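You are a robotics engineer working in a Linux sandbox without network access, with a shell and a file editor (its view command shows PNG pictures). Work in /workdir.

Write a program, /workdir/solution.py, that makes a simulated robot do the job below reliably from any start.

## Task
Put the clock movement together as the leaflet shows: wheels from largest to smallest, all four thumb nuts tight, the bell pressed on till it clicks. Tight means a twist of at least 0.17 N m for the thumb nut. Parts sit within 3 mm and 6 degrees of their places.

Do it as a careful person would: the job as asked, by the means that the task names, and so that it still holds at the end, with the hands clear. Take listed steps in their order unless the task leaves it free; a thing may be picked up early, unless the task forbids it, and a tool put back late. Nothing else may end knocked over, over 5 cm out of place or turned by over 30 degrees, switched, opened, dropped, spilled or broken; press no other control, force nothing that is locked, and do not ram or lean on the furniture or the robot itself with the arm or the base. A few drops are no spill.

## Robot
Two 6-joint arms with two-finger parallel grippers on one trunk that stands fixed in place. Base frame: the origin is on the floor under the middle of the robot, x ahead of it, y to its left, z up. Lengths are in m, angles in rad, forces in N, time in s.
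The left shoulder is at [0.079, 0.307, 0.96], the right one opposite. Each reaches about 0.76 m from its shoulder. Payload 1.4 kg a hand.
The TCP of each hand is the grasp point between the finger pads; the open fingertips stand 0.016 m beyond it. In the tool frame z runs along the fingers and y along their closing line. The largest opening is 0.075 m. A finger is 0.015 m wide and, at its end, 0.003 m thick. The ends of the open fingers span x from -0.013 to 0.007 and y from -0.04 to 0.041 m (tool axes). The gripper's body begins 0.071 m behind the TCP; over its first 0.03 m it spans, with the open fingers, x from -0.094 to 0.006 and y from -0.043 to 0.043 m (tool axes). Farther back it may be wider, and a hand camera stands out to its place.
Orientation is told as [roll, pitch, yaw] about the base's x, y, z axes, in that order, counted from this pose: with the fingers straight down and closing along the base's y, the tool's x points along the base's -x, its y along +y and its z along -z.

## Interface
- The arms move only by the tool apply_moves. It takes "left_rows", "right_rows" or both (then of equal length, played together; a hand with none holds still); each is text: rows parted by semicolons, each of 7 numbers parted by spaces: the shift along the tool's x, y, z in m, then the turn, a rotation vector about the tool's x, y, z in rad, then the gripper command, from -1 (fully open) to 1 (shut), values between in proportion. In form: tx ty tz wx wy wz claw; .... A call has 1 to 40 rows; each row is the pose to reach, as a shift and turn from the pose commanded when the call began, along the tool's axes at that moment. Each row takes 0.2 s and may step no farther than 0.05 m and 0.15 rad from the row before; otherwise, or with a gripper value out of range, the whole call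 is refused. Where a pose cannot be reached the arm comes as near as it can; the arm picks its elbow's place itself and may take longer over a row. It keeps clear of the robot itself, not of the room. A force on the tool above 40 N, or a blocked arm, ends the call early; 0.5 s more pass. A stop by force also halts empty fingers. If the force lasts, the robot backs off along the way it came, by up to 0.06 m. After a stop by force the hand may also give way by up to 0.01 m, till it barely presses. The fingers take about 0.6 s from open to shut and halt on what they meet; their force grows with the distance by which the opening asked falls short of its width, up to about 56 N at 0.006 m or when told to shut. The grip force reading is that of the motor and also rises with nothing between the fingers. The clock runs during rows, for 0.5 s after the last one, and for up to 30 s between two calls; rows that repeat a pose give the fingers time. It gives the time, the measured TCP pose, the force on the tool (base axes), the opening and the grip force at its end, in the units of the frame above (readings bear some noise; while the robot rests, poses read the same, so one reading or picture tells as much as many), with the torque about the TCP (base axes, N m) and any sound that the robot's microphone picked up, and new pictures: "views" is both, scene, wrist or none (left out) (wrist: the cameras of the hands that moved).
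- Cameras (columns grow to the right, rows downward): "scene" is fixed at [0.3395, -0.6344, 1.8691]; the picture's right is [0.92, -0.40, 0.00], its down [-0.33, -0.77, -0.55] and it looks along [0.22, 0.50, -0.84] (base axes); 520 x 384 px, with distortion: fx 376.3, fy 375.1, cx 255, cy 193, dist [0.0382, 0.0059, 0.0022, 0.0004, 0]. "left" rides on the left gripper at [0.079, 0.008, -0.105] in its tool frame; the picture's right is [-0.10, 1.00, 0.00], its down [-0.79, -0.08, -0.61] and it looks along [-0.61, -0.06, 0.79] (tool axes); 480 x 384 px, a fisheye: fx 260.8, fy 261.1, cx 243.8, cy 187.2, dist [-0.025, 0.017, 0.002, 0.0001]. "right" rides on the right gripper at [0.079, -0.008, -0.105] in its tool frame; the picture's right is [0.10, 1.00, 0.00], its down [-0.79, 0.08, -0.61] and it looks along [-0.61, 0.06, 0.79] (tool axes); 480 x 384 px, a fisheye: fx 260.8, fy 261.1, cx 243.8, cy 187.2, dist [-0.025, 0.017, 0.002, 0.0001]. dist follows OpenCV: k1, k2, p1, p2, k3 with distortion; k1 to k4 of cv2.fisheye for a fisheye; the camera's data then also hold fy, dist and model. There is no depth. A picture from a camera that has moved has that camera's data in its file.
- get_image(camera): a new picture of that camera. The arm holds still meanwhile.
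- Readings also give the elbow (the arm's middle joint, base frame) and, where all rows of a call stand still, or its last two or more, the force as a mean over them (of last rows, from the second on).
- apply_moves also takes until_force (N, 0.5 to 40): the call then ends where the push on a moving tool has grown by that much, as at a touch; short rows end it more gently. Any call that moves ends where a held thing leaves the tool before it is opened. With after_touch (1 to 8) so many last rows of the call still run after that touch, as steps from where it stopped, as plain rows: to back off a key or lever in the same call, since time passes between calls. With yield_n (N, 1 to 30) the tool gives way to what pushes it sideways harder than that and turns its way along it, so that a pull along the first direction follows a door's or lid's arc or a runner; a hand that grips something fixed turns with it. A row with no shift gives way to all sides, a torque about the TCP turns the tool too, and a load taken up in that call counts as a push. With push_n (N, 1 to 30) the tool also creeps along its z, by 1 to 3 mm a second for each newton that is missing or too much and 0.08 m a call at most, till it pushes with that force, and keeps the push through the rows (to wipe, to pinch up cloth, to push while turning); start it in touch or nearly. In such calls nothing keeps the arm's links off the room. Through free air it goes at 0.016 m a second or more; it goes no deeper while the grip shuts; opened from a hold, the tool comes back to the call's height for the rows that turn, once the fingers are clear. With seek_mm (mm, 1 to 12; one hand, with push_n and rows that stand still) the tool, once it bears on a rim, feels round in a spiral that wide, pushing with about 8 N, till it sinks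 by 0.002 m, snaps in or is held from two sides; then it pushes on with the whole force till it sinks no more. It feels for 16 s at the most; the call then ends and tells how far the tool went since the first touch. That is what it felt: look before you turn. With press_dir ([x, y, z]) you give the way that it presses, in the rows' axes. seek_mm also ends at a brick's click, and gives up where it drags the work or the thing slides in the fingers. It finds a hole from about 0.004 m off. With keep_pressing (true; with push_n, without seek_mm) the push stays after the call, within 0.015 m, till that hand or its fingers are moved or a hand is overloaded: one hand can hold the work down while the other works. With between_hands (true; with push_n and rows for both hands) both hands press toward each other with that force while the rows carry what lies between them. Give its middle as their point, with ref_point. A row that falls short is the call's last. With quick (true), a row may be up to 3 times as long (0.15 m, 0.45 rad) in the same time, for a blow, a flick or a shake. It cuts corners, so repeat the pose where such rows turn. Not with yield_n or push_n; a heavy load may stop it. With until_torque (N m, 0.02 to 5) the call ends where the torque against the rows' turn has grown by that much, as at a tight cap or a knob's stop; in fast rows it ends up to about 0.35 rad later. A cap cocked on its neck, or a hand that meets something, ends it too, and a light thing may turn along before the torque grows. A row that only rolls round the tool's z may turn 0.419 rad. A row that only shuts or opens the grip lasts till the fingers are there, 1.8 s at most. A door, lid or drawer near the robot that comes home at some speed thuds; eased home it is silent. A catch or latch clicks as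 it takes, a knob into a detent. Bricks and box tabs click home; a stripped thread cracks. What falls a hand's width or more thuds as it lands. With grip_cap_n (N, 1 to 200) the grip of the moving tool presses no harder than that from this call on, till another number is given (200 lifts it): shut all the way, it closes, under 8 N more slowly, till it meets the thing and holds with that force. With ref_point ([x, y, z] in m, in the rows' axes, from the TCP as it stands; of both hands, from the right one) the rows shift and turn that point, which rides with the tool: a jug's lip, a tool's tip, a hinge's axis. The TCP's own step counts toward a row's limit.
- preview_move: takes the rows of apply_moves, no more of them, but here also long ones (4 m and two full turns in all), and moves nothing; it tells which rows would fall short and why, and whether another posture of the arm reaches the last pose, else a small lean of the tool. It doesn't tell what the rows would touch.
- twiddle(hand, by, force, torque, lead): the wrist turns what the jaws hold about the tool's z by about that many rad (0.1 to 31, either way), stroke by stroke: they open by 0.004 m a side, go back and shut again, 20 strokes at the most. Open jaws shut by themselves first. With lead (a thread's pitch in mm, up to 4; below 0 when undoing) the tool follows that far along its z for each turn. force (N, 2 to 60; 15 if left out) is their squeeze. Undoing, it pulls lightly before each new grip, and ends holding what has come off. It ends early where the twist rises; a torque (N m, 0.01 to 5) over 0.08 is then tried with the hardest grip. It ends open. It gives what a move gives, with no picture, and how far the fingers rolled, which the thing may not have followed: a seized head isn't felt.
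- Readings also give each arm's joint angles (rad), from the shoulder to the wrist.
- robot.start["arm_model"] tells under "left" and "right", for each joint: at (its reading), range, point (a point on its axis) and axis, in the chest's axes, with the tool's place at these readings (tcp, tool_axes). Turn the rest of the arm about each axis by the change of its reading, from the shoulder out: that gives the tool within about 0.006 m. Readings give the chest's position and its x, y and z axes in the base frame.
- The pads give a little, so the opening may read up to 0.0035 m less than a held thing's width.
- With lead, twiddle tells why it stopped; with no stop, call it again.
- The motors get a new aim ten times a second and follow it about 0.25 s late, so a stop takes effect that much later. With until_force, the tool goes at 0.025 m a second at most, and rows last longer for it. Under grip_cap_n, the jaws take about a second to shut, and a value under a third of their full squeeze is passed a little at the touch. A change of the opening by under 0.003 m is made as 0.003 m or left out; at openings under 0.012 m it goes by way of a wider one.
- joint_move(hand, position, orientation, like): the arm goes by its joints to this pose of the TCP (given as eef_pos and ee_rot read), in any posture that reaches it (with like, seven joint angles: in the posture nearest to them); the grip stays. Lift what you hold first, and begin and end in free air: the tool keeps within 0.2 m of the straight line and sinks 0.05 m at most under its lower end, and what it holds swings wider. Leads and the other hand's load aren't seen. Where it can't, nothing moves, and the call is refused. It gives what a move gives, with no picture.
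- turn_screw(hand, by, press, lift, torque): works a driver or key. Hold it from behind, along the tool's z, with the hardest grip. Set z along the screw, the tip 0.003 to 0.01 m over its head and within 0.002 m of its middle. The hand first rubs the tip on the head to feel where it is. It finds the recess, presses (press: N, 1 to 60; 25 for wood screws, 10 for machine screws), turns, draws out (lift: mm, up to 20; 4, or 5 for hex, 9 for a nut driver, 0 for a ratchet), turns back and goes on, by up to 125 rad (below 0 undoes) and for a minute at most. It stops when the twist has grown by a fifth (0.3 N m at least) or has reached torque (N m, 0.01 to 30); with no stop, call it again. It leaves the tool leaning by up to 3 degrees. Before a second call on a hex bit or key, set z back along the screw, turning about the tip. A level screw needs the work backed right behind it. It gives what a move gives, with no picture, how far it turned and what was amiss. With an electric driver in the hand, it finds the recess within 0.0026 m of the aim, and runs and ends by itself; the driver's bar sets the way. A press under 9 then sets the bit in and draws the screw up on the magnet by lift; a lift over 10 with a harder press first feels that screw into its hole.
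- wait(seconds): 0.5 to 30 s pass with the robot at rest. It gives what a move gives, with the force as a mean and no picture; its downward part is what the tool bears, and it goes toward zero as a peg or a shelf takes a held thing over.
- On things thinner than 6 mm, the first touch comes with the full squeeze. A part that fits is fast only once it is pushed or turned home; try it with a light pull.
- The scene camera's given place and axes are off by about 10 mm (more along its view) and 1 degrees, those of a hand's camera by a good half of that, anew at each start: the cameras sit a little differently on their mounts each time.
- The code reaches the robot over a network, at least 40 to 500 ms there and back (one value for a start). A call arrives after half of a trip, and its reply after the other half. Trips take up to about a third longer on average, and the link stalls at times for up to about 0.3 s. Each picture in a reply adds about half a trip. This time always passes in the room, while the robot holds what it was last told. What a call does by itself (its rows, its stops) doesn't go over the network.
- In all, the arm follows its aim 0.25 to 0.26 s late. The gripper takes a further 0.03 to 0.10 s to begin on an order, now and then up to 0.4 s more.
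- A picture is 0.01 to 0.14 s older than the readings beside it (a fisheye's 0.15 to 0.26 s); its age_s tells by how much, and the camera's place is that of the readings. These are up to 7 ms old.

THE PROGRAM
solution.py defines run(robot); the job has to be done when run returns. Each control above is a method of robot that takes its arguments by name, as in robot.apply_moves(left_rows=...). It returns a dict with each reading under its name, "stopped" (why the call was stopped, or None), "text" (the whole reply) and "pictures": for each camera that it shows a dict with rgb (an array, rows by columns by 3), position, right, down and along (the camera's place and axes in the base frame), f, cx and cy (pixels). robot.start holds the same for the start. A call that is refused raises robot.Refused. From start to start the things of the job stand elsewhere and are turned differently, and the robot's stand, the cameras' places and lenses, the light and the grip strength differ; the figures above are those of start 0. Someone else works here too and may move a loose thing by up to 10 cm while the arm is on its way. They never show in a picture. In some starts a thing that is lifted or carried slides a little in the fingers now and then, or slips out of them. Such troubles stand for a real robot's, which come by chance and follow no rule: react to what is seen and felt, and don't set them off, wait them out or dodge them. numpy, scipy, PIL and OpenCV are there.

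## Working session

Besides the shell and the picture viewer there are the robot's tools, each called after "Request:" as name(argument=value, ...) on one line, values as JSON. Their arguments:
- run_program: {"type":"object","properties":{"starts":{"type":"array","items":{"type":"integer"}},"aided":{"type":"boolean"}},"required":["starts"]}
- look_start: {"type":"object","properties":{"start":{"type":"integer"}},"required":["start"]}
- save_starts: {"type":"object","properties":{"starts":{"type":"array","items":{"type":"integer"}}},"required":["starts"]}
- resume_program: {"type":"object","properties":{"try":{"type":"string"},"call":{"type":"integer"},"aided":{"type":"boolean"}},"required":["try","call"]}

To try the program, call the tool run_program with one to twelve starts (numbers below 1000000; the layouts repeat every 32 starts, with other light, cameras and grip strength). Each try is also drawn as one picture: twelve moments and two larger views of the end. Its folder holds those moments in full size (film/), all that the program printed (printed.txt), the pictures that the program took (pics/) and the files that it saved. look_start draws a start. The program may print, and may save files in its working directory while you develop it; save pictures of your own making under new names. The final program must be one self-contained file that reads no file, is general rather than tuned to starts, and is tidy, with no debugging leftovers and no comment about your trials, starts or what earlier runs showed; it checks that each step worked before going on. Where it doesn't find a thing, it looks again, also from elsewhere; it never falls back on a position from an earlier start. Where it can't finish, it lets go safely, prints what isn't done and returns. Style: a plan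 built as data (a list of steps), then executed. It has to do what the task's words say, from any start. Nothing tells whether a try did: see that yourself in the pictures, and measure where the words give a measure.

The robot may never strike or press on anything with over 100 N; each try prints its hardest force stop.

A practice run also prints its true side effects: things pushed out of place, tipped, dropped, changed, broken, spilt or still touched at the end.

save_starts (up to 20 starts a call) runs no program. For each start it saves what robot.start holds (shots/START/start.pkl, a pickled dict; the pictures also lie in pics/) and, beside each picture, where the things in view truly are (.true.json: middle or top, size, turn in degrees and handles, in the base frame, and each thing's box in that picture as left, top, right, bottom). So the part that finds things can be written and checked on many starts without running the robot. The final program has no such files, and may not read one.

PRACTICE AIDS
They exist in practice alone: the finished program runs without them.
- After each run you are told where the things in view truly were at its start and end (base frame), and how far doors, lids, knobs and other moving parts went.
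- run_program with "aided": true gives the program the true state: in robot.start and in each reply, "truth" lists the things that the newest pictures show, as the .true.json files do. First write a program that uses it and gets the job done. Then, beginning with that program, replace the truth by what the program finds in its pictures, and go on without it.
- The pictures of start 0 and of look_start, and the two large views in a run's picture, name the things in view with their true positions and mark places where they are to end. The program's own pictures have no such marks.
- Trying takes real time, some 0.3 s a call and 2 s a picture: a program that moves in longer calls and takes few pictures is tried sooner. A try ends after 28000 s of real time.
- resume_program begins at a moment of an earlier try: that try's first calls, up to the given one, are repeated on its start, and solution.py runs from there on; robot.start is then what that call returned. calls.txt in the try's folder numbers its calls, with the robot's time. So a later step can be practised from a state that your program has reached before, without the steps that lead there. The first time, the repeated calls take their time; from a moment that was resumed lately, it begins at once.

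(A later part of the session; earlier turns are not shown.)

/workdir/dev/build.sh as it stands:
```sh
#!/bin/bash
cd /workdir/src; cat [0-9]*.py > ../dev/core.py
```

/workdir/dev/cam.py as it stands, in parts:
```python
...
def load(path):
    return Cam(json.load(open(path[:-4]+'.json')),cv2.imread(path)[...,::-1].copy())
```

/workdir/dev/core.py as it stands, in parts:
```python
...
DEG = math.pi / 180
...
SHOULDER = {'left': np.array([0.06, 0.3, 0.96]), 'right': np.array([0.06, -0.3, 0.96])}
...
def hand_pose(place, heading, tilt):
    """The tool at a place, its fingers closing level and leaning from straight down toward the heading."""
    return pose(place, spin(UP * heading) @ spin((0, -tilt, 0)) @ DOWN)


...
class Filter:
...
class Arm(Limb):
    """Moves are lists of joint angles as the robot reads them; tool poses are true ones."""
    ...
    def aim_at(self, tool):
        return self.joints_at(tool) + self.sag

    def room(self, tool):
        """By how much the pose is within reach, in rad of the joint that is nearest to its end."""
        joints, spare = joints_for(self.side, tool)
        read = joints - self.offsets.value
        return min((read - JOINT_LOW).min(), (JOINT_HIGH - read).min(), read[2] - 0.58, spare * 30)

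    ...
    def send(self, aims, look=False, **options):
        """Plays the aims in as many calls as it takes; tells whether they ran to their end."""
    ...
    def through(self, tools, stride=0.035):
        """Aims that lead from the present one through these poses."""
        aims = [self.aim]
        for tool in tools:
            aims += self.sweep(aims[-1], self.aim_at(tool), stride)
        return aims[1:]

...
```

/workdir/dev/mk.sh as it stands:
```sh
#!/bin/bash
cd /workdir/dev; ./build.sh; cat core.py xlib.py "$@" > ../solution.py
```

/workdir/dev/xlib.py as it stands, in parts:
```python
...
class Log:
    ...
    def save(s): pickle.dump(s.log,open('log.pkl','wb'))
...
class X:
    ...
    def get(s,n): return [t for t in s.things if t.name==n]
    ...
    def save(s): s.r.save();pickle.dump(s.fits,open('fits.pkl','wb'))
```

```bash
cd /workdir/dev; cat > /tmp/a.py <<'E'
import sys;sys.path.insert(0,'/workdir/dev')
from lay import *
import collections
names=collections.Counter()
for i in range(32):
    T={}
    for f in glob.glob(f'/workdir/shots/{i}/pics/*.true.json'):
        d=json.load(open(f));d=d if isinstance(d,list) else d.get('things',d)
        for t in d:
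            if 'size' not in t: T[t['name']]=t
    if i==12:
        for t in list(T.values())[:3]: print(t)
    for n in T: names[n.split(' number')[0]]+=1
    P=np.array([t.get('centre',t.get('top')) for t in T.values() if 'drawer' in t['name']])
    H=np.array([h if not isinstance(h,dict) else list(h.values())[0] for t in T.values() for h in (t.get('handles') or [])])
    print(i,len(P),len(P) and (P.min(0),P.max(0)),len(H) and (H.min(0),H.max(0)))
print(names)
E
python /tmp/a.py 2>&1 | cut -c1-330 | sed 's/array//g'
```

```text
0 0 0 0
1 0 0 0
2 0 0 0
3 0 0 0
4 0 0 0
5 0 0 0
6 0 0 0
7 0 0 0
8 0 0 0
9 0 0 0
10 0 0 0
11 0 0 0
12 0 0 0
13 0 0 0
14 0 0 0
15 0 0 0
16 0 0 0
17 0 0 0
18 0 0 0
19 0 0 0
20 0 0 0
21 0 0 0
22 0 0 0
23 0 0 0
24 0 0 0
25 0 0 0
26 0 0 0
27 0 0 0
28 0 0 0
29 0 0 0
30 0 0 0
31 0 0 0
Counter({'desk fan vanes': 1})
```

```bash
cd /workdir; cat > dev/x8.py <<'E'
def run(robot):
    r=Log(robot);B=Filter();arms={h:Arm(r,B,h) for h in SHOULDER}
    T=[t for t in robot.start['truth'] if t['name']=='plate rest' or t['name']=='clock front plate'];xk=min(t['centre'][0] for t in T)+.23
    def view(A,hd,rho,z,tilt):
        sg=1 if A.side=='left' else -1
        for t in np.arange(tilt,40):
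            T=hand_pose(SHOULDER[A.side]*[1,1,0]+[rho*math.cos(hd),rho*math.sin(hd),z],hd,t*DEG)
            if A.room(T)>.08: break
        A.send(A.through([T])+[A.aim_at(T)]*2,True)
    try:
        L,R=arms['left'],arms['right'];L.claw=R.claw=-1
        view(L,-.25,.25,.98,25);view(R,.25,.25,.98,25);view(R,-.5,.22,.98,5)
        for A,hds in ((L,(8,-18,-44)),(R,(44,18,-8,-34))):
            for hd in hds: view(A,hd*DEG,min(.385,(xk-.31)/math.cos(hd*DEG)),.945,0)
            if A is L: view(L,.5,.22,.98,5)
    finally: r.save()
E
dev/mk.sh x8.py; grep -rh -A8 'desk fan' shots/*/pics/*.true.json | tr -d ' \n' | grep -o '"name":"deskfan[^}]*}' | head -2
```

```text
"name":"deskfanvanes","centre":[0.653,-0.6,1.025],"moves":"turns","axis":[1.0,0.0,0.0],"pivot":[0.68,-0.6,1.025],"now":0.0,"shut_open":[0.0,180.0],"box":[-42,282,-34,296]}
"name":"deskfanvanes","centre":[0.653,-0.6,1.025],"moves":"turns","axis":[1.0,0.0,0.0],"pivot":[0.68,-0.6,1.025],"now":0.0,"shut_open":[0.0,180.0],"box":[49,283,174,409]}
```

Request:
run_program(starts=[0,2,3,6,7,10,12,15,19,20,26,29], aided=true)

```text
start 0: the program ran to its end; ended at 28 s after 11 calls; force stops 0; side effects: none; picture: runs/017_start0/film.png
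truly, at the start (base frame, m): clock back plate middle [0.481, -0.107, 0.803], turned -97.0 degrees; spring barrel middle [0.542, 0.166, 0.788], turned -82.0 degrees; large wheel middle [0.532, 0.242, 0.788], turned -82.0 degrees; middle wheel middle [0.552, 0.094, 0.788], turned -82.0 degrees; small wheel middle [0.56, 0.031, 0.788], turned -82.0 degrees; blued pillar middle [0.467, 0.214, 0.789], turned -82.0 degrees; blued pillar middle [0.475, 0.158, 0.789], turned -82.0 degrees; blued pillar middle [0.482, 0.103, 0.789], turned -82.0 degrees; blued pillar middle [0.489, 0.047, 0.789], turned -82.0 degrees; clock front plate middle [0.473, -0.311, 0.786], turned -77.0 degrees; thumb nut middle [0.669, -0.17, 0.767], turned 143.0 degrees; thumb nut middle [0.535, -0.441, 0.767], turned 88.0 degrees; thumb nut middle [0.643, -0.503, 0.767], turned 34.0 degrees; thumb nut middle [0.591, -0.149, 0.767], turned 58.0 degrees; copper bell middle [0.665, -0.417, 0.774], turned -54.0 degrees; plate rest middle [0.488, -0.305, 0.765], turned -90.0 degrees
truly, at the end (base frame, m): clock back plate middle [0.481, -0.107, 0.803], turned -97.0 degrees; spring barrel middle [0.542, 0.166, 0.788], turned -82.0 degrees; large wheel middle [0.532, 0.242, 0.788], turned -82.0 degrees; middle wheel middle [0.552, 0.094, 0.788], turned -82.0 degrees; small wheel middle [0.56, 0.031, 0.788], turned -82.0 degrees; blued pillar middle [0.467, 0.214, 0.789], turned -82.0 degrees; blued pillar middle [0.475, 0.158, 0.789], turned -82.0 degrees; blued pillar middle [0.482, 0.103, 0.789], turned -82.0 degrees; blued pillar middle [0.489, 0.047, 0.789], turned -82.0 degrees; clock front plate middle [0.473, -0.311, 0.786], turned -77.0 degrees; thumb nut middle [0.669, -0.17, 0.767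], turned 143.0 degrees; thumb nut middle [0.535, -0.441, 0.767], turned 88.0 degrees; thumb nut middle [0.643, -0.503, 0.767], turned 34.0 degrees; thumb nut middle [0.591, -0.149, 0.767], turned 58.0 degrees; copper bell middle [0.665, -0.417, 0.774], turned -54.0 degrees; plate rest middle [0.488, -0.305, 0.765], turned -90.0 degrees

start 2: the program ran to its end; ended at 28 s after 11 calls; force stops 0; side effects: none; picture: runs/017_start2/film.png
truly, at the start (base frame, m): clock back plate middle [0.603, -0.285, 0.803], turned 72.0 degrees; spring barrel middle [0.51, 0.157, 0.788], turned -92.0 degrees; large wheel middle [0.512, 0.234, 0.788], turned -92.0 degrees; middle wheel middle [0.508, 0.084, 0.788], turned -92.0 degrees; small wheel middle [0.507, 0.021, 0.788], turned -92.0 degrees; blued pillar middle [0.444, 0.216, 0.789], turned -92.0 degrees; blued pillar middle [0.442, 0.16, 0.789], turned -92.0 degrees; blued pillar middle [0.441, 0.104, 0.789], turned -92.0 degrees; blued pillar middle [0.439, 0.048, 0.789], turned -92.0 degrees; clock front plate middle [0.414, -0.305, 0.786], turned 104.0 degrees; thumb nut middle [0.527, -0.545, 0.767], turned 58.0 degrees; thumb nut middle [0.62, -0.485, 0.767], turned 56.0 degrees; thumb nut middle [0.47, -0.51, 0.767], turned 103.0 degrees; thumb nut middle [0.376, -0.45, 0.767], turned 109.0 degrees; copper bell middle [0.452, -0.442, 0.774], turned -145.0 degrees; plate rest middle [0.439, -0.31, 0.765], turned -90.0 degrees
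truly, at the end (base frame, m): clock back plate middle [0.603, -0.285, 0.803], turned 72.0 degrees; spring barrel middle [0.51, 0.157, 0.788], turned -92.0 degrees; large wheel middle [0.512, 0.234, 0.788], turned -92.0 degrees; middle wheel middle [0.508, 0.084, 0.788], turned -92.0 degrees; small wheel middle [0.507, 0.021, 0.788], turned -92.0 degrees; blued pillar middle [0.444, 0.216, 0.789], turned -92.0 degrees; blued pillar middle [0.442, 0.16, 0.789], turned -92.0 degrees; blued pillar middle [0.441, 0.104, 0.789], turned -92.0 degrees; blued pillar middle [0.439, 0.048, 0.789], turned -92.0 degrees; clock front plate middle [0.414, -0.305, 0.786], turned 104.0 degrees; thumb nut middle [0.527, -0.545, 0.767], turned 58.0 degrees; thumb nut middle [0.62, -0.485, 0.767], turned 56.0 degrees; thumb nut middle [0.47, -0.51, 0.767], turned 103.0 degrees; thumb nut middle [0.376, -0.45, 0.767], turned 109.0 degrees; copper bell middle [0.452, -0.442, 0.774], turned -145.0 degrees; plate rest middle [0.439, -0.31, 0.765], turned -90.0 degrees

start 3: the program ran to its end; ended at 28 s after 11 calls; force stops 0; side effects: none; picture: runs/017_start3/film.png
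truly, at the start (base frame, m): clock back plate middle [0.516, 0.1, 0.803], turned -92.0 degrees; spring barrel middle [0.56, 0.373, 0.788], turned -94.0 degrees; large wheel middle [0.566, 0.45, 0.788], turned -94.0 degrees; middle wheel middle [0.555, 0.301, 0.788], turned -94.0 degrees; small wheel middle [0.55, 0.238, 0.788], turned -94.0 degrees; blued pillar middle [0.497, 0.436, 0.789], turned -94.0 degrees; blued pillar middle [0.493, 0.38, 0.789], turned -94.0 degrees; blued pillar middle [0.488, 0.324, 0.789], turned -94.0 degrees; blued pillar middle [0.484, 0.268, 0.789], turned -94.0 degrees; clock front plate middle [0.659, -0.081, 0.776], turned -88.0 degrees; thumb nut middle [0.628, -0.234, 0.767], turned -132.0 degrees; thumb nut middle [0.489, -0.175, 0.767], turned -3.0 degrees; thumb nut middle [0.55, -0.195, 0.767], turned 107.0 degrees; thumb nut middle [0.417, -0.256, 0.767], turned -116.0 degrees; copper bell middle [0.525, -0.305, 0.774], turned 26.0 degrees; green baize board middle [0.528, 0.348, 0.772], turned -94.0 degrees
truly, at the end (base frame, m): clock back plate middle [0.516, 0.1, 0.803], turned -92.0 degrees; spring barrel middle [0.56, 0.373, 0.788], turned -94.0 degrees; large wheel middle [0.566, 0.45, 0.788], turned -94.0 degrees; middle wheel middle [0.555, 0.301, 0.788], turned -94.0 degrees; small wheel middle [0.55, 0.238, 0.788], turned -94.0 degrees; blued pillar middle [0.497, 0.436, 0.789], turned -94.0 degrees; blued pillar middle [0.493, 0.38, 0.789], turned -94.0 degrees; blued pillar middle [0.488, 0.324, 0.789], turned -94.0 degrees; blued pillar middle [0.484, 0.268, 0.789], turned -94.0 degrees; clock front plate middle [0.659, -0.081, 0.776], turned -88.0 degrees; thumb nut middle [0.628, -0.234, 0.767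], turned -132.0 degrees; thumb nut middle [0.489, -0.175, 0.767], turned -3.0 degrees; thumb nut middle [0.55, -0.195, 0.767], turned 107.0 degrees; thumb nut middle [0.417, -0.256, 0.767], turned -116.0 degrees; copper bell middle [0.525, -0.305, 0.774], turned 26.0 degrees; desk fan speed dial middle [0.675, -0.6, 0.807], turned to 0.0 degrees (shut 0.0, open 120.0)
truly, parts that move: desk fan speed dial turns from 0 (shut) to 120 (open) degrees: 0 at the start, 0 to 0 on the way, 0 at the end

start 6: the program ran to its end; ended at 32 s after 11 calls; force stops 0; side effects: none; picture: runs/017_start6/film.png
truly, at the start (base frame, m): clock back plate middle [0.366, 0.016, 0.803], turned -97.0 degrees; spring barrel middle [0.473, 0.31, 0.788], turned -69.0 degrees; large wheel middle [0.445, 0.381, 0.788], turned -69.0 degrees; middle wheel middle [0.499, 0.242, 0.788], turned -69.0 degrees; small wheel middle [0.522, 0.183, 0.788], turned -69.0 degrees; blued pillar middle [0.388, 0.338, 0.789], turned -69.0 degrees; blued pillar middle [0.409, 0.286, 0.789], turned -69.0 degrees; blued pillar middle [0.429, 0.234, 0.789], turned -69.0 degrees; blued pillar middle [0.449, 0.182, 0.789], turned -69.0 degrees; clock front plate middle [0.484, -0.37, 0.776], turned 50.0 degrees; thumb nut middle [0.543, -0.037, 0.767], turned -39.0 degrees; thumb nut middle [0.327, -0.387, 0.767], turned 157.0 degrees; thumb nut middle [0.473, -0.009, 0.767], turned 66.0 degrees; thumb nut middle [0.424, -0.248, 0.767], turned -141.0 degrees; copper bell middle [0.49, -0.209, 0.774], turned -97.0 degrees; plate rest middle [0.388, -0.155, 0.765], turned -90.0 degrees
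truly, at the end (base frame, m): clock back plate middle [0.366, 0.016, 0.803], turned -97.0 degrees; spring barrel middle [0.473, 0.31, 0.788], turned -69.0 degrees; large wheel middle [0.445, 0.381, 0.788], turned -69.0 degrees; middle wheel middle [0.499, 0.242, 0.788], turned -69.0 degrees; small wheel middle [0.522, 0.183, 0.788], turned -69.0 degrees; blued pillar middle [0.388, 0.338, 0.789], turned -69.0 degrees; blued pillar middle [0.409, 0.286, 0.789], turned -69.0 degrees; blued pillar middle [0.429, 0.234, 0.789], turned -69.0 degrees; blued pillar middle [0.449, 0.182, 0.789], turned -69.0 degrees; clock front plate middle [0.484, -0.37, 0.776], turned 50.0 degrees; thumb nut middle [0.543, -0.037, 0.767], turned -39.0 degrees; thumb nut middle [0.327, -0.387, 0.767], turned 157.0 degrees; thumb nut middle [0.473, -0.009, 0.767], turned 66.0 degrees; thumb nut middle [0.424, -0.248, 0.767], turned -141.0 degrees; copper bell middle [0.49, -0.209, 0.774], turned -97.0 degrees; desk fan vanes middle [0.603, -0.65, 1.025], turned to 0.0 degrees (shut 0.0, open 180.0)
truly, parts that move: desk fan vanes turns from 0 (shut) to 180 (open) degrees: 0 at the start, 0 to 0 on the way, 0 at the end

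start 7: the program ran to its end; ended at 29 s after 11 calls; force stops 0; side effects: none; picture: runs/017_start7/film.png
truly, at the start (base frame, m): clock back plate middle [0.537, -0.125, 0.803], turned -16.0 degrees; spring barrel middle [0.521, 0.147, 0.788], turned -75.0 degrees; large wheel middle [0.501, 0.221, 0.788], turned -75.0 degrees; middle wheel middle [0.539, 0.076, 0.788], turned -75.0 degrees; small wheel middle [0.555, 0.015, 0.788], turned -75.0 degrees; blued pillar middle [0.44, 0.185, 0.789], turned -75.0 degrees; blued pillar middle [0.455, 0.13, 0.789], turned -75.0 degrees; blued pillar middle [0.469, 0.076, 0.789], turned -75.0 degrees; blued pillar middle [0.483, 0.022, 0.789], turned -75.0 degrees; clock front plate middle [0.425, -0.317, 0.786], turned -104.0 degrees; thumb nut middle [0.525, -0.274, 0.767], turned -107.0 degrees; thumb nut middle [0.436, -0.499, 0.767], turned -89.0 degrees; thumb nut middle [0.622, -0.326, 0.767], turned 132.0 degrees; thumb nut middle [0.533, -0.561, 0.767], turned 101.0 degrees; copper bell middle [0.408, -0.577, 0.774], turned 52.0 degrees; plate rest middle [0.438, -0.305, 0.765], turned -90.0 degrees
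truly, at the end (base frame, m): clock back plate middle [0.537, -0.125, 0.803], turned -16.0 degrees; spring barrel middle [0.521, 0.147, 0.788], turned -75.0 degrees; large wheel middle [0.501, 0.221, 0.788], turned -75.0 degrees; middle wheel middle [0.539, 0.076, 0.788], turned -75.0 degrees; small wheel middle [0.555, 0.015, 0.788], turned -75.0 degrees; blued pillar middle [0.44, 0.185, 0.789], turned -75.0 degrees; blued pillar middle [0.455, 0.13, 0.789], turned -75.0 degrees; blued pillar middle [0.469, 0.076, 0.789], turned -75.0 degrees; blued pillar middle [0.483, 0.022, 0.789], turned -75.0 degrees; clock front plate middle [0.425, -0.317, 0.786], turned -104.0 degrees; thumb nut middle [0.525, -0.274, 0.767], turned -107.0 degrees; thumb nut middle [0.436, -0.499, 0.767], turned -89.0 degrees; thumb nut middle [0.622, -0.326, 0.767], turned 132.0 degrees; thumb nut middle [0.533, -0.561, 0.767], turned 101.0 degrees; copper bell middle [0.408, -0.577, 0.774], turned 52.0 degrees; plate rest middle [0.438, -0.305, 0.765], turned -90.0 degrees

start 10: the program ran to its end; ended at 31 s after 11 calls; force stops 0; side effects: none; picture: runs/017_start10/film.png
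truly, at the start (base frame, m): clock back plate middle [0.571, 0.012, 0.803], turned -171.0 degrees; spring barrel middle [0.565, 0.271, 0.788], turned -94.0 degrees; large wheel middle [0.57, 0.348, 0.788], turned -94.0 degrees; middle wheel middle [0.56, 0.198, 0.788], turned -94.0 degrees; small wheel middle [0.555, 0.135, 0.788], turned -94.0 degrees; blued pillar middle [0.501, 0.333, 0.789], turned -94.0 degrees; blued pillar middle [0.497, 0.277, 0.789], turned -94.0 degrees; blued pillar middle [0.493, 0.221, 0.789], turned -94.0 degrees; blued pillar middle [0.489, 0.165, 0.789], turned -94.0 degrees; clock front plate middle [0.653, -0.169, 0.782], turned -133.0 degrees; thumb nut middle [0.719, -0.342, 0.767], turned 89.0 degrees; thumb nut middle [0.573, -0.423, 0.767], turned 8.0 degrees; thumb nut middle [0.467, -0.105, 0.767], turned -143.0 degrees; thumb nut middle [0.521, -0.311, 0.767], turned 48.0 degrees; copper bell middle [0.541, -0.482, 0.774], turned 35.0 degrees; plate rest middle [0.538, -0.205, 0.765], turned -90.0 degrees
truly, at the end (base frame, m): clock back plate middle [0.571, 0.012, 0.803], turned -171.0 degrees; spring barrel middle [0.565, 0.271, 0.788], turned -94.0 degrees; large wheel middle [0.57, 0.348, 0.788], turned -94.0 degrees; middle wheel middle [0.56, 0.198, 0.788], turned -94.0 degrees; small wheel middle [0.555, 0.135, 0.788], turned -94.0 degrees; blued pillar middle [0.501, 0.333, 0.789], turned -94.0 degrees; blued pillar middle [0.497, 0.277, 0.789], turned -94.0 degrees; blued pillar middle [0.493, 0.221, 0.789], turned -94.0 degrees; blued pillar middle [0.489, 0.165, 0.789], turned -94.0 degrees; clock front plate middle [0.653, -0.169, 0.782], turned -133.0 degrees; thumb nut middle [0.719, -0.342, 0.767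], turned 89.0 degrees; thumb nut middle [0.573, -0.423, 0.767], turned 8.0 degrees; thumb nut middle [0.467, -0.105, 0.767], turned -143.0 degrees; thumb nut middle [0.521, -0.311, 0.767], turned 48.0 degrees; copper bell middle [0.541, -0.482, 0.774], turned 35.0 degrees; green baize board middle [0.533, 0.245, 0.772], turned -94.0 degrees

start 12: the program ran to its end; ended at 31 s after 11 calls; force stops 0; side effects: none; picture: runs/017_start12/film.png
truly, at the start (base frame, m): clock back plate middle [0.405, 0.088, 0.803], turned 90.0 degrees; spring barrel middle [0.433, 0.352, 0.788], turned -111.0 degrees; large wheel middle [0.46, 0.424, 0.788], turned -111.0 degrees; middle wheel middle [0.407, 0.283, 0.788], turned -111.0 degrees; small wheel middle [0.385, 0.224, 0.788], turned -111.0 degrees; blued pillar middle [0.39, 0.429, 0.789], turned -111.0 degrees; blued pillar middle [0.37, 0.376, 0.789], turned -111.0 degrees; blued pillar middle [0.35, 0.324, 0.789], turned -111.0 degrees; blued pillar middle [0.33, 0.272, 0.789], turned -111.0 degrees; clock front plate middle [0.473, -0.144, 0.776], turned -180.0 degrees; thumb nut middle [0.425, -0.231, 0.767], turned -41.0 degrees; thumb nut middle [0.514, 0.009, 0.767], turned -70.0 degrees; thumb nut middle [0.31, -0.31, 0.767], turned 2.0 degrees; thumb nut middle [0.416, -0.393, 0.767], turned 69.0 degrees; copper bell middle [0.343, -0.226, 0.774], turned -101.0 degrees; plate rest middle [0.338, -0.105, 0.765], turned -90.0 degrees
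truly, at the end (base frame, m): clock back plate middle [0.405, 0.088, 0.803], turned 90.0 degrees; spring barrel middle [0.433, 0.352, 0.788], turned -111.0 degrees; large wheel middle [0.46, 0.424, 0.788], turned -111.0 degrees; middle wheel middle [0.407, 0.283, 0.788], turned -111.0 degrees; small wheel middle [0.385, 0.224, 0.788], turned -111.0 degrees; blued pillar middle [0.39, 0.429, 0.789], turned -111.0 degrees; blued pillar middle [0.37, 0.376, 0.789], turned -111.0 degrees; blued pillar middle [0.35, 0.324, 0.789], turned -111.0 degrees; blued pillar middle [0.33, 0.272, 0.789], turned -111.0 degrees; clock front plate middle [0.473, -0.144, 0.776], turned -180.0 degrees; thumb nut middle [0.425, -0.231, 0.767], turned -41.0 degrees; thumb nut middle [0.514, 0.009, 0.767], turned -70.0 degrees; thumb nut middle [0.31, -0.31, 0.767], turned 2.0 degrees; thumb nut middle [0.416, -0.393, 0.767], turned 69.0 degrees; copper bell middle [0.343, -0.226, 0.774], turned -101.0 degrees; green baize board middle [0.395, 0.336, 0.772], turned -111.0 degrees

start 15: the program ran to its end; ended at 33 s after 11 calls; force stops 0; side effects: none; picture: runs/017_start15/film.png
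truly, at the start (base frame, m): clock back plate middle [0.489, 0.066, 0.803], turned 148.0 degrees; spring barrel middle [0.489, 0.374, 0.788], turned -85.0 degrees; large wheel middle [0.481, 0.451, 0.788], turned -85.0 degrees; middle wheel middle [0.496, 0.302, 0.788], turned -85.0 degrees; small wheel middle [0.502, 0.239, 0.788], turned -85.0 degrees; blued pillar middle [0.416, 0.425, 0.789], turned -85.0 degrees; blued pillar middle [0.421, 0.369, 0.789], turned -85.0 degrees; blued pillar middle [0.426, 0.313, 0.789], turned -85.0 degrees; blued pillar middle [0.432, 0.257, 0.789], turned -85.0 degrees; clock front plate middle [0.594, -0.333, 0.776], turned 84.0 degrees; thumb nut middle [0.476, -0.346, 0.767], turned -71.0 degrees; thumb nut middle [0.401, -0.282, 0.767], turned -164.0 degrees; thumb nut middle [0.402, -0.191, 0.767], turned 50.0 degrees; thumb nut middle [0.6, -0.063, 0.767], turned 72.0 degrees; copper bell middle [0.479, -0.196, 0.774], turned -25.0 degrees; green baize board middle [0.461, 0.344, 0.772], turned -85.0 degrees
truly, at the end (base frame, m): clock back plate middle [0.489, 0.066, 0.803], turned 148.0 degrees; spring barrel middle [0.489, 0.374, 0.788], turned -85.0 degrees; large wheel middle [0.481, 0.451, 0.788], turned -85.0 degrees; middle wheel middle [0.496, 0.302, 0.788], turned -85.0 degrees; small wheel middle [0.502, 0.239, 0.788], turned -85.0 degrees; blued pillar middle [0.416, 0.425, 0.789], turned -85.0 degrees; blued pillar middle [0.421, 0.369, 0.789], turned -85.0 degrees; blued pillar middle [0.426, 0.313, 0.789], turned -85.0 degrees; blued pillar middle [0.432, 0.257, 0.789], turned -85.0 degrees; clock front plate middle [0.594, -0.333, 0.776], turned 84.0 degrees; thumb nut middle [0.476, -0.346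, 0.767], turned -71.0 degrees; thumb nut middle [0.401, -0.282, 0.767], turned -164.0 degrees; thumb nut middle [0.402, -0.191, 0.767], turned 50.0 degrees; thumb nut middle [0.6, -0.063, 0.767], turned 72.0 degrees; copper bell middle [0.479, -0.196, 0.774], turned -25.0 degrees; desk fan speed dial middle [0.625, -0.6, 0.807], turned to 0.0 degrees (shut 0.0, open 120.0)
truly, parts that move: desk fan speed dial turns from 0 (shut) to 120 (open) degrees: 0 at the start, 0 to 0 on the way, 0 at the end

start 19: the program ran to its end; ended at 29 s after 11 calls; force stops 0; side effects: none; picture: runs/017_start19/film.png
truly, at the start (base frame, m): clock back plate middle [0.424, -0.104, 0.803], turned -85.0 degrees; spring barrel middle [0.531, 0.16, 0.788], turned -103.0 degrees; large wheel middle [0.548, 0.235, 0.788], turned -103.0 degrees; middle wheel middle [0.514, 0.088, 0.788], turned -103.0 degrees; small wheel middle [0.5, 0.027, 0.788], turned -103.0 degrees; blued pillar middle [0.477, 0.23, 0.789], turned -103.0 degrees; blued pillar middle [0.465, 0.176, 0.789], turned -103.0 degrees; blued pillar middle [0.452, 0.121, 0.789], turned -103.0 degrees; blued pillar middle [0.439, 0.067, 0.789], turned -103.0 degrees; clock front plate middle [0.535, -0.289, 0.776], turned 74.0 degrees; thumb nut middle [0.338, -0.394, 0.767], turned 68.0 degrees; thumb nut middle [0.436, -0.442, 0.767], turned -81.0 degrees; thumb nut middle [0.324, -0.19, 0.767], turned -85.0 degrees; thumb nut middle [0.331, -0.475, 0.767], turned -101.0 degrees; copper bell middle [0.561, -0.453, 0.774], turned 145.0 degrees; plate rest middle [0.388, -0.305, 0.765], turned -90.0 degrees
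truly, at the end (base frame, m): clock back plate middle [0.424, -0.104, 0.803], turned -85.0 degrees; spring barrel middle [0.531, 0.16, 0.788], turned -103.0 degrees; large wheel middle [0.548, 0.235, 0.788], turned -103.0 degrees; middle wheel middle [0.514, 0.088, 0.788], turned -103.0 degrees; small wheel middle [0.5, 0.027, 0.788], turned -103.0 degrees; blued pillar middle [0.477, 0.23, 0.789], turned -103.0 degrees; blued pillar middle [0.465, 0.176, 0.789], turned -103.0 degrees; blued pillar middle [0.452, 0.121, 0.789], turned -103.0 degrees; blued pillar middle [0.439, 0.067, 0.789], turned -103.0 degrees; clock front plate middle [0.535, -0.289, 0.776], turned 74.0 degrees; thumb nut middle [0.338, -0.394, 0.767], turned 68.0 degrees; thumb nut middle [0.436, -0.442, 0.767], turned -81.0 degrees; thumb nut middle [0.324, -0.19, 0.767], turned -85.0 degrees; thumb nut middle [0.331, -0.475, 0.767], turned -101.0 degrees; copper bell middle [0.561, -0.453, 0.774], turned 145.0 degrees; plate rest middle [0.388, -0.305, 0.765], turned -90.0 degrees

start 20: the program ran to its end; ended at 31 s after 11 calls; force stops 0; side effects: none; picture: runs/017_start20/film.png
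truly, at the start (base frame, m): clock back plate middle [0.643, -0.003, 0.803], turned -167.0 degrees; spring barrel middle [0.55, 0.25, 0.788], turned -98.0 degrees; large wheel middle [0.561, 0.327, 0.788], turned -98.0 degrees; middle wheel middle [0.54, 0.178, 0.788], turned -98.0 degrees; small wheel middle [0.532, 0.116, 0.788], turned -98.0 degrees; blued pillar middle [0.491, 0.316, 0.789], turned -98.0 degrees; blued pillar middle [0.483, 0.261, 0.789], turned -98.0 degrees; blued pillar middle [0.475, 0.205, 0.789], turned -98.0 degrees; blued pillar middle [0.468, 0.15, 0.789], turned -98.0 degrees; clock front plate middle [0.507, -0.201, 0.786], turned -96.0 degrees; thumb nut middle [0.547, -0.323, 0.767], turned 60.0 degrees; thumb nut middle [0.475, -0.409, 0.767], turned -80.0 degrees; thumb nut middle [0.666, -0.197, 0.767], turned 107.0 degrees; thumb nut middle [0.644, -0.403, 0.767], turned -177.0 degrees; copper bell middle [0.686, -0.137, 0.774], turned -98.0 degrees; green baize board middle [0.517, 0.227, 0.772], turned -98.0 degrees
truly, at the end (base frame, m): clock back plate middle [0.643, -0.003, 0.803], turned -167.0 degrees; spring barrel middle [0.55, 0.25, 0.788], turned -98.0 degrees; large wheel middle [0.561, 0.327, 0.788], turned -98.0 degrees; middle wheel middle [0.54, 0.178, 0.788], turned -98.0 degrees; small wheel middle [0.532, 0.116, 0.788], turned -98.0 degrees; blued pillar middle [0.491, 0.316, 0.789], turned -98.0 degrees; blued pillar middle [0.483, 0.261, 0.789], turned -98.0 degrees; blued pillar middle [0.475, 0.205, 0.789], turned -98.0 degrees; blued pillar middle [0.468, 0.15, 0.789], turned -98.0 degrees; clock front plate middle [0.507, -0.201, 0.786], turned -96.0 degrees; thumb nut middle [0.547, -0.323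, 0.767], turned 60.0 degrees; thumb nut middle [0.475, -0.409, 0.767], turned -80.0 degrees; thumb nut middle [0.666, -0.197, 0.767], turned 107.0 degrees; thumb nut middle [0.644, -0.403, 0.767], turned -177.0 degrees; copper bell middle [0.686, -0.137, 0.774], turned -98.0 degrees; plate rest middle [0.507, -0.201, 0.765], turned -96.0 degrees

start 26: the program ran to its end; ended at 30 s after 11 calls; force stops 0; side effects: none; picture: runs/017_start26/film.png
truly, at the start (base frame, m): clock back plate middle [0.361, -0.073, 0.803], turned -92.0 degrees; spring barrel middle [0.503, 0.202, 0.788], turned -81.0 degrees; large wheel middle [0.491, 0.278, 0.788], turned -81.0 degrees; middle wheel middle [0.514, 0.13, 0.788], turned -81.0 degrees; small wheel middle [0.524, 0.067, 0.788], turned -81.0 degrees; blued pillar middle [0.427, 0.247, 0.789], turned -81.0 degrees; blued pillar middle [0.436, 0.192, 0.789], turned -81.0 degrees; blued pillar middle [0.444, 0.137, 0.789], turned -81.0 degrees; blued pillar middle [0.453, 0.081, 0.789], turned -81.0 degrees; clock front plate middle [0.544, -0.147, 0.776], turned -60.0 degrees; thumb nut middle [0.568, -0.321, 0.767], turned 105.0 degrees; thumb nut middle [0.389, -0.33, 0.767], turned 132.0 degrees; thumb nut middle [0.52, -0.289, 0.767], turned -87.0 degrees; thumb nut middle [0.414, -0.399, 0.767], turned -141.0 degrees; copper bell middle [0.486, -0.433, 0.774], turned 166.0 degrees; plate rest middle [0.388, -0.255, 0.765], turned -90.0 degrees
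truly, at the end (base frame, m): clock back plate middle [0.361, -0.073, 0.803], turned -92.0 degrees; spring barrel middle [0.503, 0.202, 0.788], turned -81.0 degrees; large wheel middle [0.491, 0.278, 0.788], turned -81.0 degrees; middle wheel middle [0.514, 0.13, 0.788], turned -81.0 degrees; small wheel middle [0.524, 0.067, 0.788], turned -81.0 degrees; blued pillar middle [0.427, 0.247, 0.789], turned -81.0 degrees; blued pillar middle [0.436, 0.192, 0.789], turned -81.0 degrees; blued pillar middle [0.444, 0.137, 0.789], turned -81.0 degrees; blued pillar middle [0.453, 0.081, 0.789], turned -81.0 degrees; clock front plate middle [0.544, -0.147, 0.776], turned -60.0 degrees; thumb nut middle [0.568, -0.321, 0.767], turned 105.0 degrees; thumb nut middle [0.389, -0.33, 0.767], turned 132.0 degrees; thumb nut middle [0.52, -0.289, 0.767], turned -87.0 degrees; thumb nut middle [0.414, -0.399, 0.767], turned -141.0 degrees; copper bell middle [0.486, -0.433, 0.774], turned 166.0 degrees; plate rest middle [0.388, -0.255, 0.765], turned -90.0 degrees

start 29: the program ran to its end; ended at 28 s after 11 calls; force stops 0; side effects: none; picture: runs/017_start29/film.png
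truly, at the start (base frame, m): clock back plate middle [0.614, 0.112, 0.803], turned -87.0 degrees; spring barrel middle [0.472, 0.197, 0.788], turned -92.0 degrees; large wheel middle [0.475, 0.274, 0.788], turned -92.0 degrees; middle wheel middle [0.469, 0.124, 0.788], turned -92.0 degrees; small wheel middle [0.467, 0.061, 0.788], turned -92.0 degrees; blued pillar middle [0.407, 0.257, 0.789], turned -92.0 degrees; blued pillar middle [0.404, 0.201, 0.789], turned -92.0 degrees; blued pillar middle [0.402, 0.145, 0.789], turned -92.0 degrees; blued pillar middle [0.4, 0.089, 0.789], turned -92.0 degrees; clock front plate middle [0.433, -0.151, 0.786], turned -88.0 degrees; thumb nut middle [0.394, -0.258, 0.767], turned -16.0 degrees; thumb nut middle [0.504, -0.302, 0.767], turned -36.0 degrees; thumb nut middle [0.436, -0.332, 0.767], turned -56.0 degrees; thumb nut middle [0.388, -0.357, 0.767], turned -82.0 degrees; copper bell middle [0.538, -0.139, 0.774], turned 6.0 degrees; plate rest middle [0.432, -0.135, 0.765], turned -85.0 degrees
truly, at the end (base frame, m): clock back plate middle [0.614, 0.112, 0.803], turned -87.0 degrees; spring barrel middle [0.472, 0.197, 0.788], turned -92.0 degrees; large wheel middle [0.475, 0.274, 0.788], turned -92.0 degrees; middle wheel middle [0.469, 0.124, 0.788], turned -92.0 degrees; small wheel middle [0.467, 0.061, 0.788], turned -92.0 degrees; blued pillar middle [0.407, 0.257, 0.789], turned -92.0 degrees; blued pillar middle [0.404, 0.201, 0.789], turned -92.0 degrees; blued pillar middle [0.402, 0.145, 0.789], turned -92.0 degrees; blued pillar middle [0.4, 0.089, 0.789], turned -92.0 degrees; clock front plate middle [0.433, -0.151, 0.786], turned -88.0 degrees; thumb nut middle [0.394, -0.258, 0.767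], turned -16.0 degrees; thumb nut middle [0.504, -0.302, 0.767], turned -36.0 degrees; thumb nut middle [0.436, -0.332, 0.767], turned -56.0 degrees; thumb nut middle [0.388, -0.357, 0.767], turned -82.0 degrees; copper bell middle [0.538, -0.139, 0.774], turned 6.0 degrees; desk fan speed dial middle [0.625, -0.7, 0.807], turned to 0.0 degrees (shut 0.0, open 120.0)
truly, parts that move: desk fan speed dial turns from 0 (shut) to 120 (open) degrees: 0 at the start, 0 to 0 on the way, 0 at the end
```

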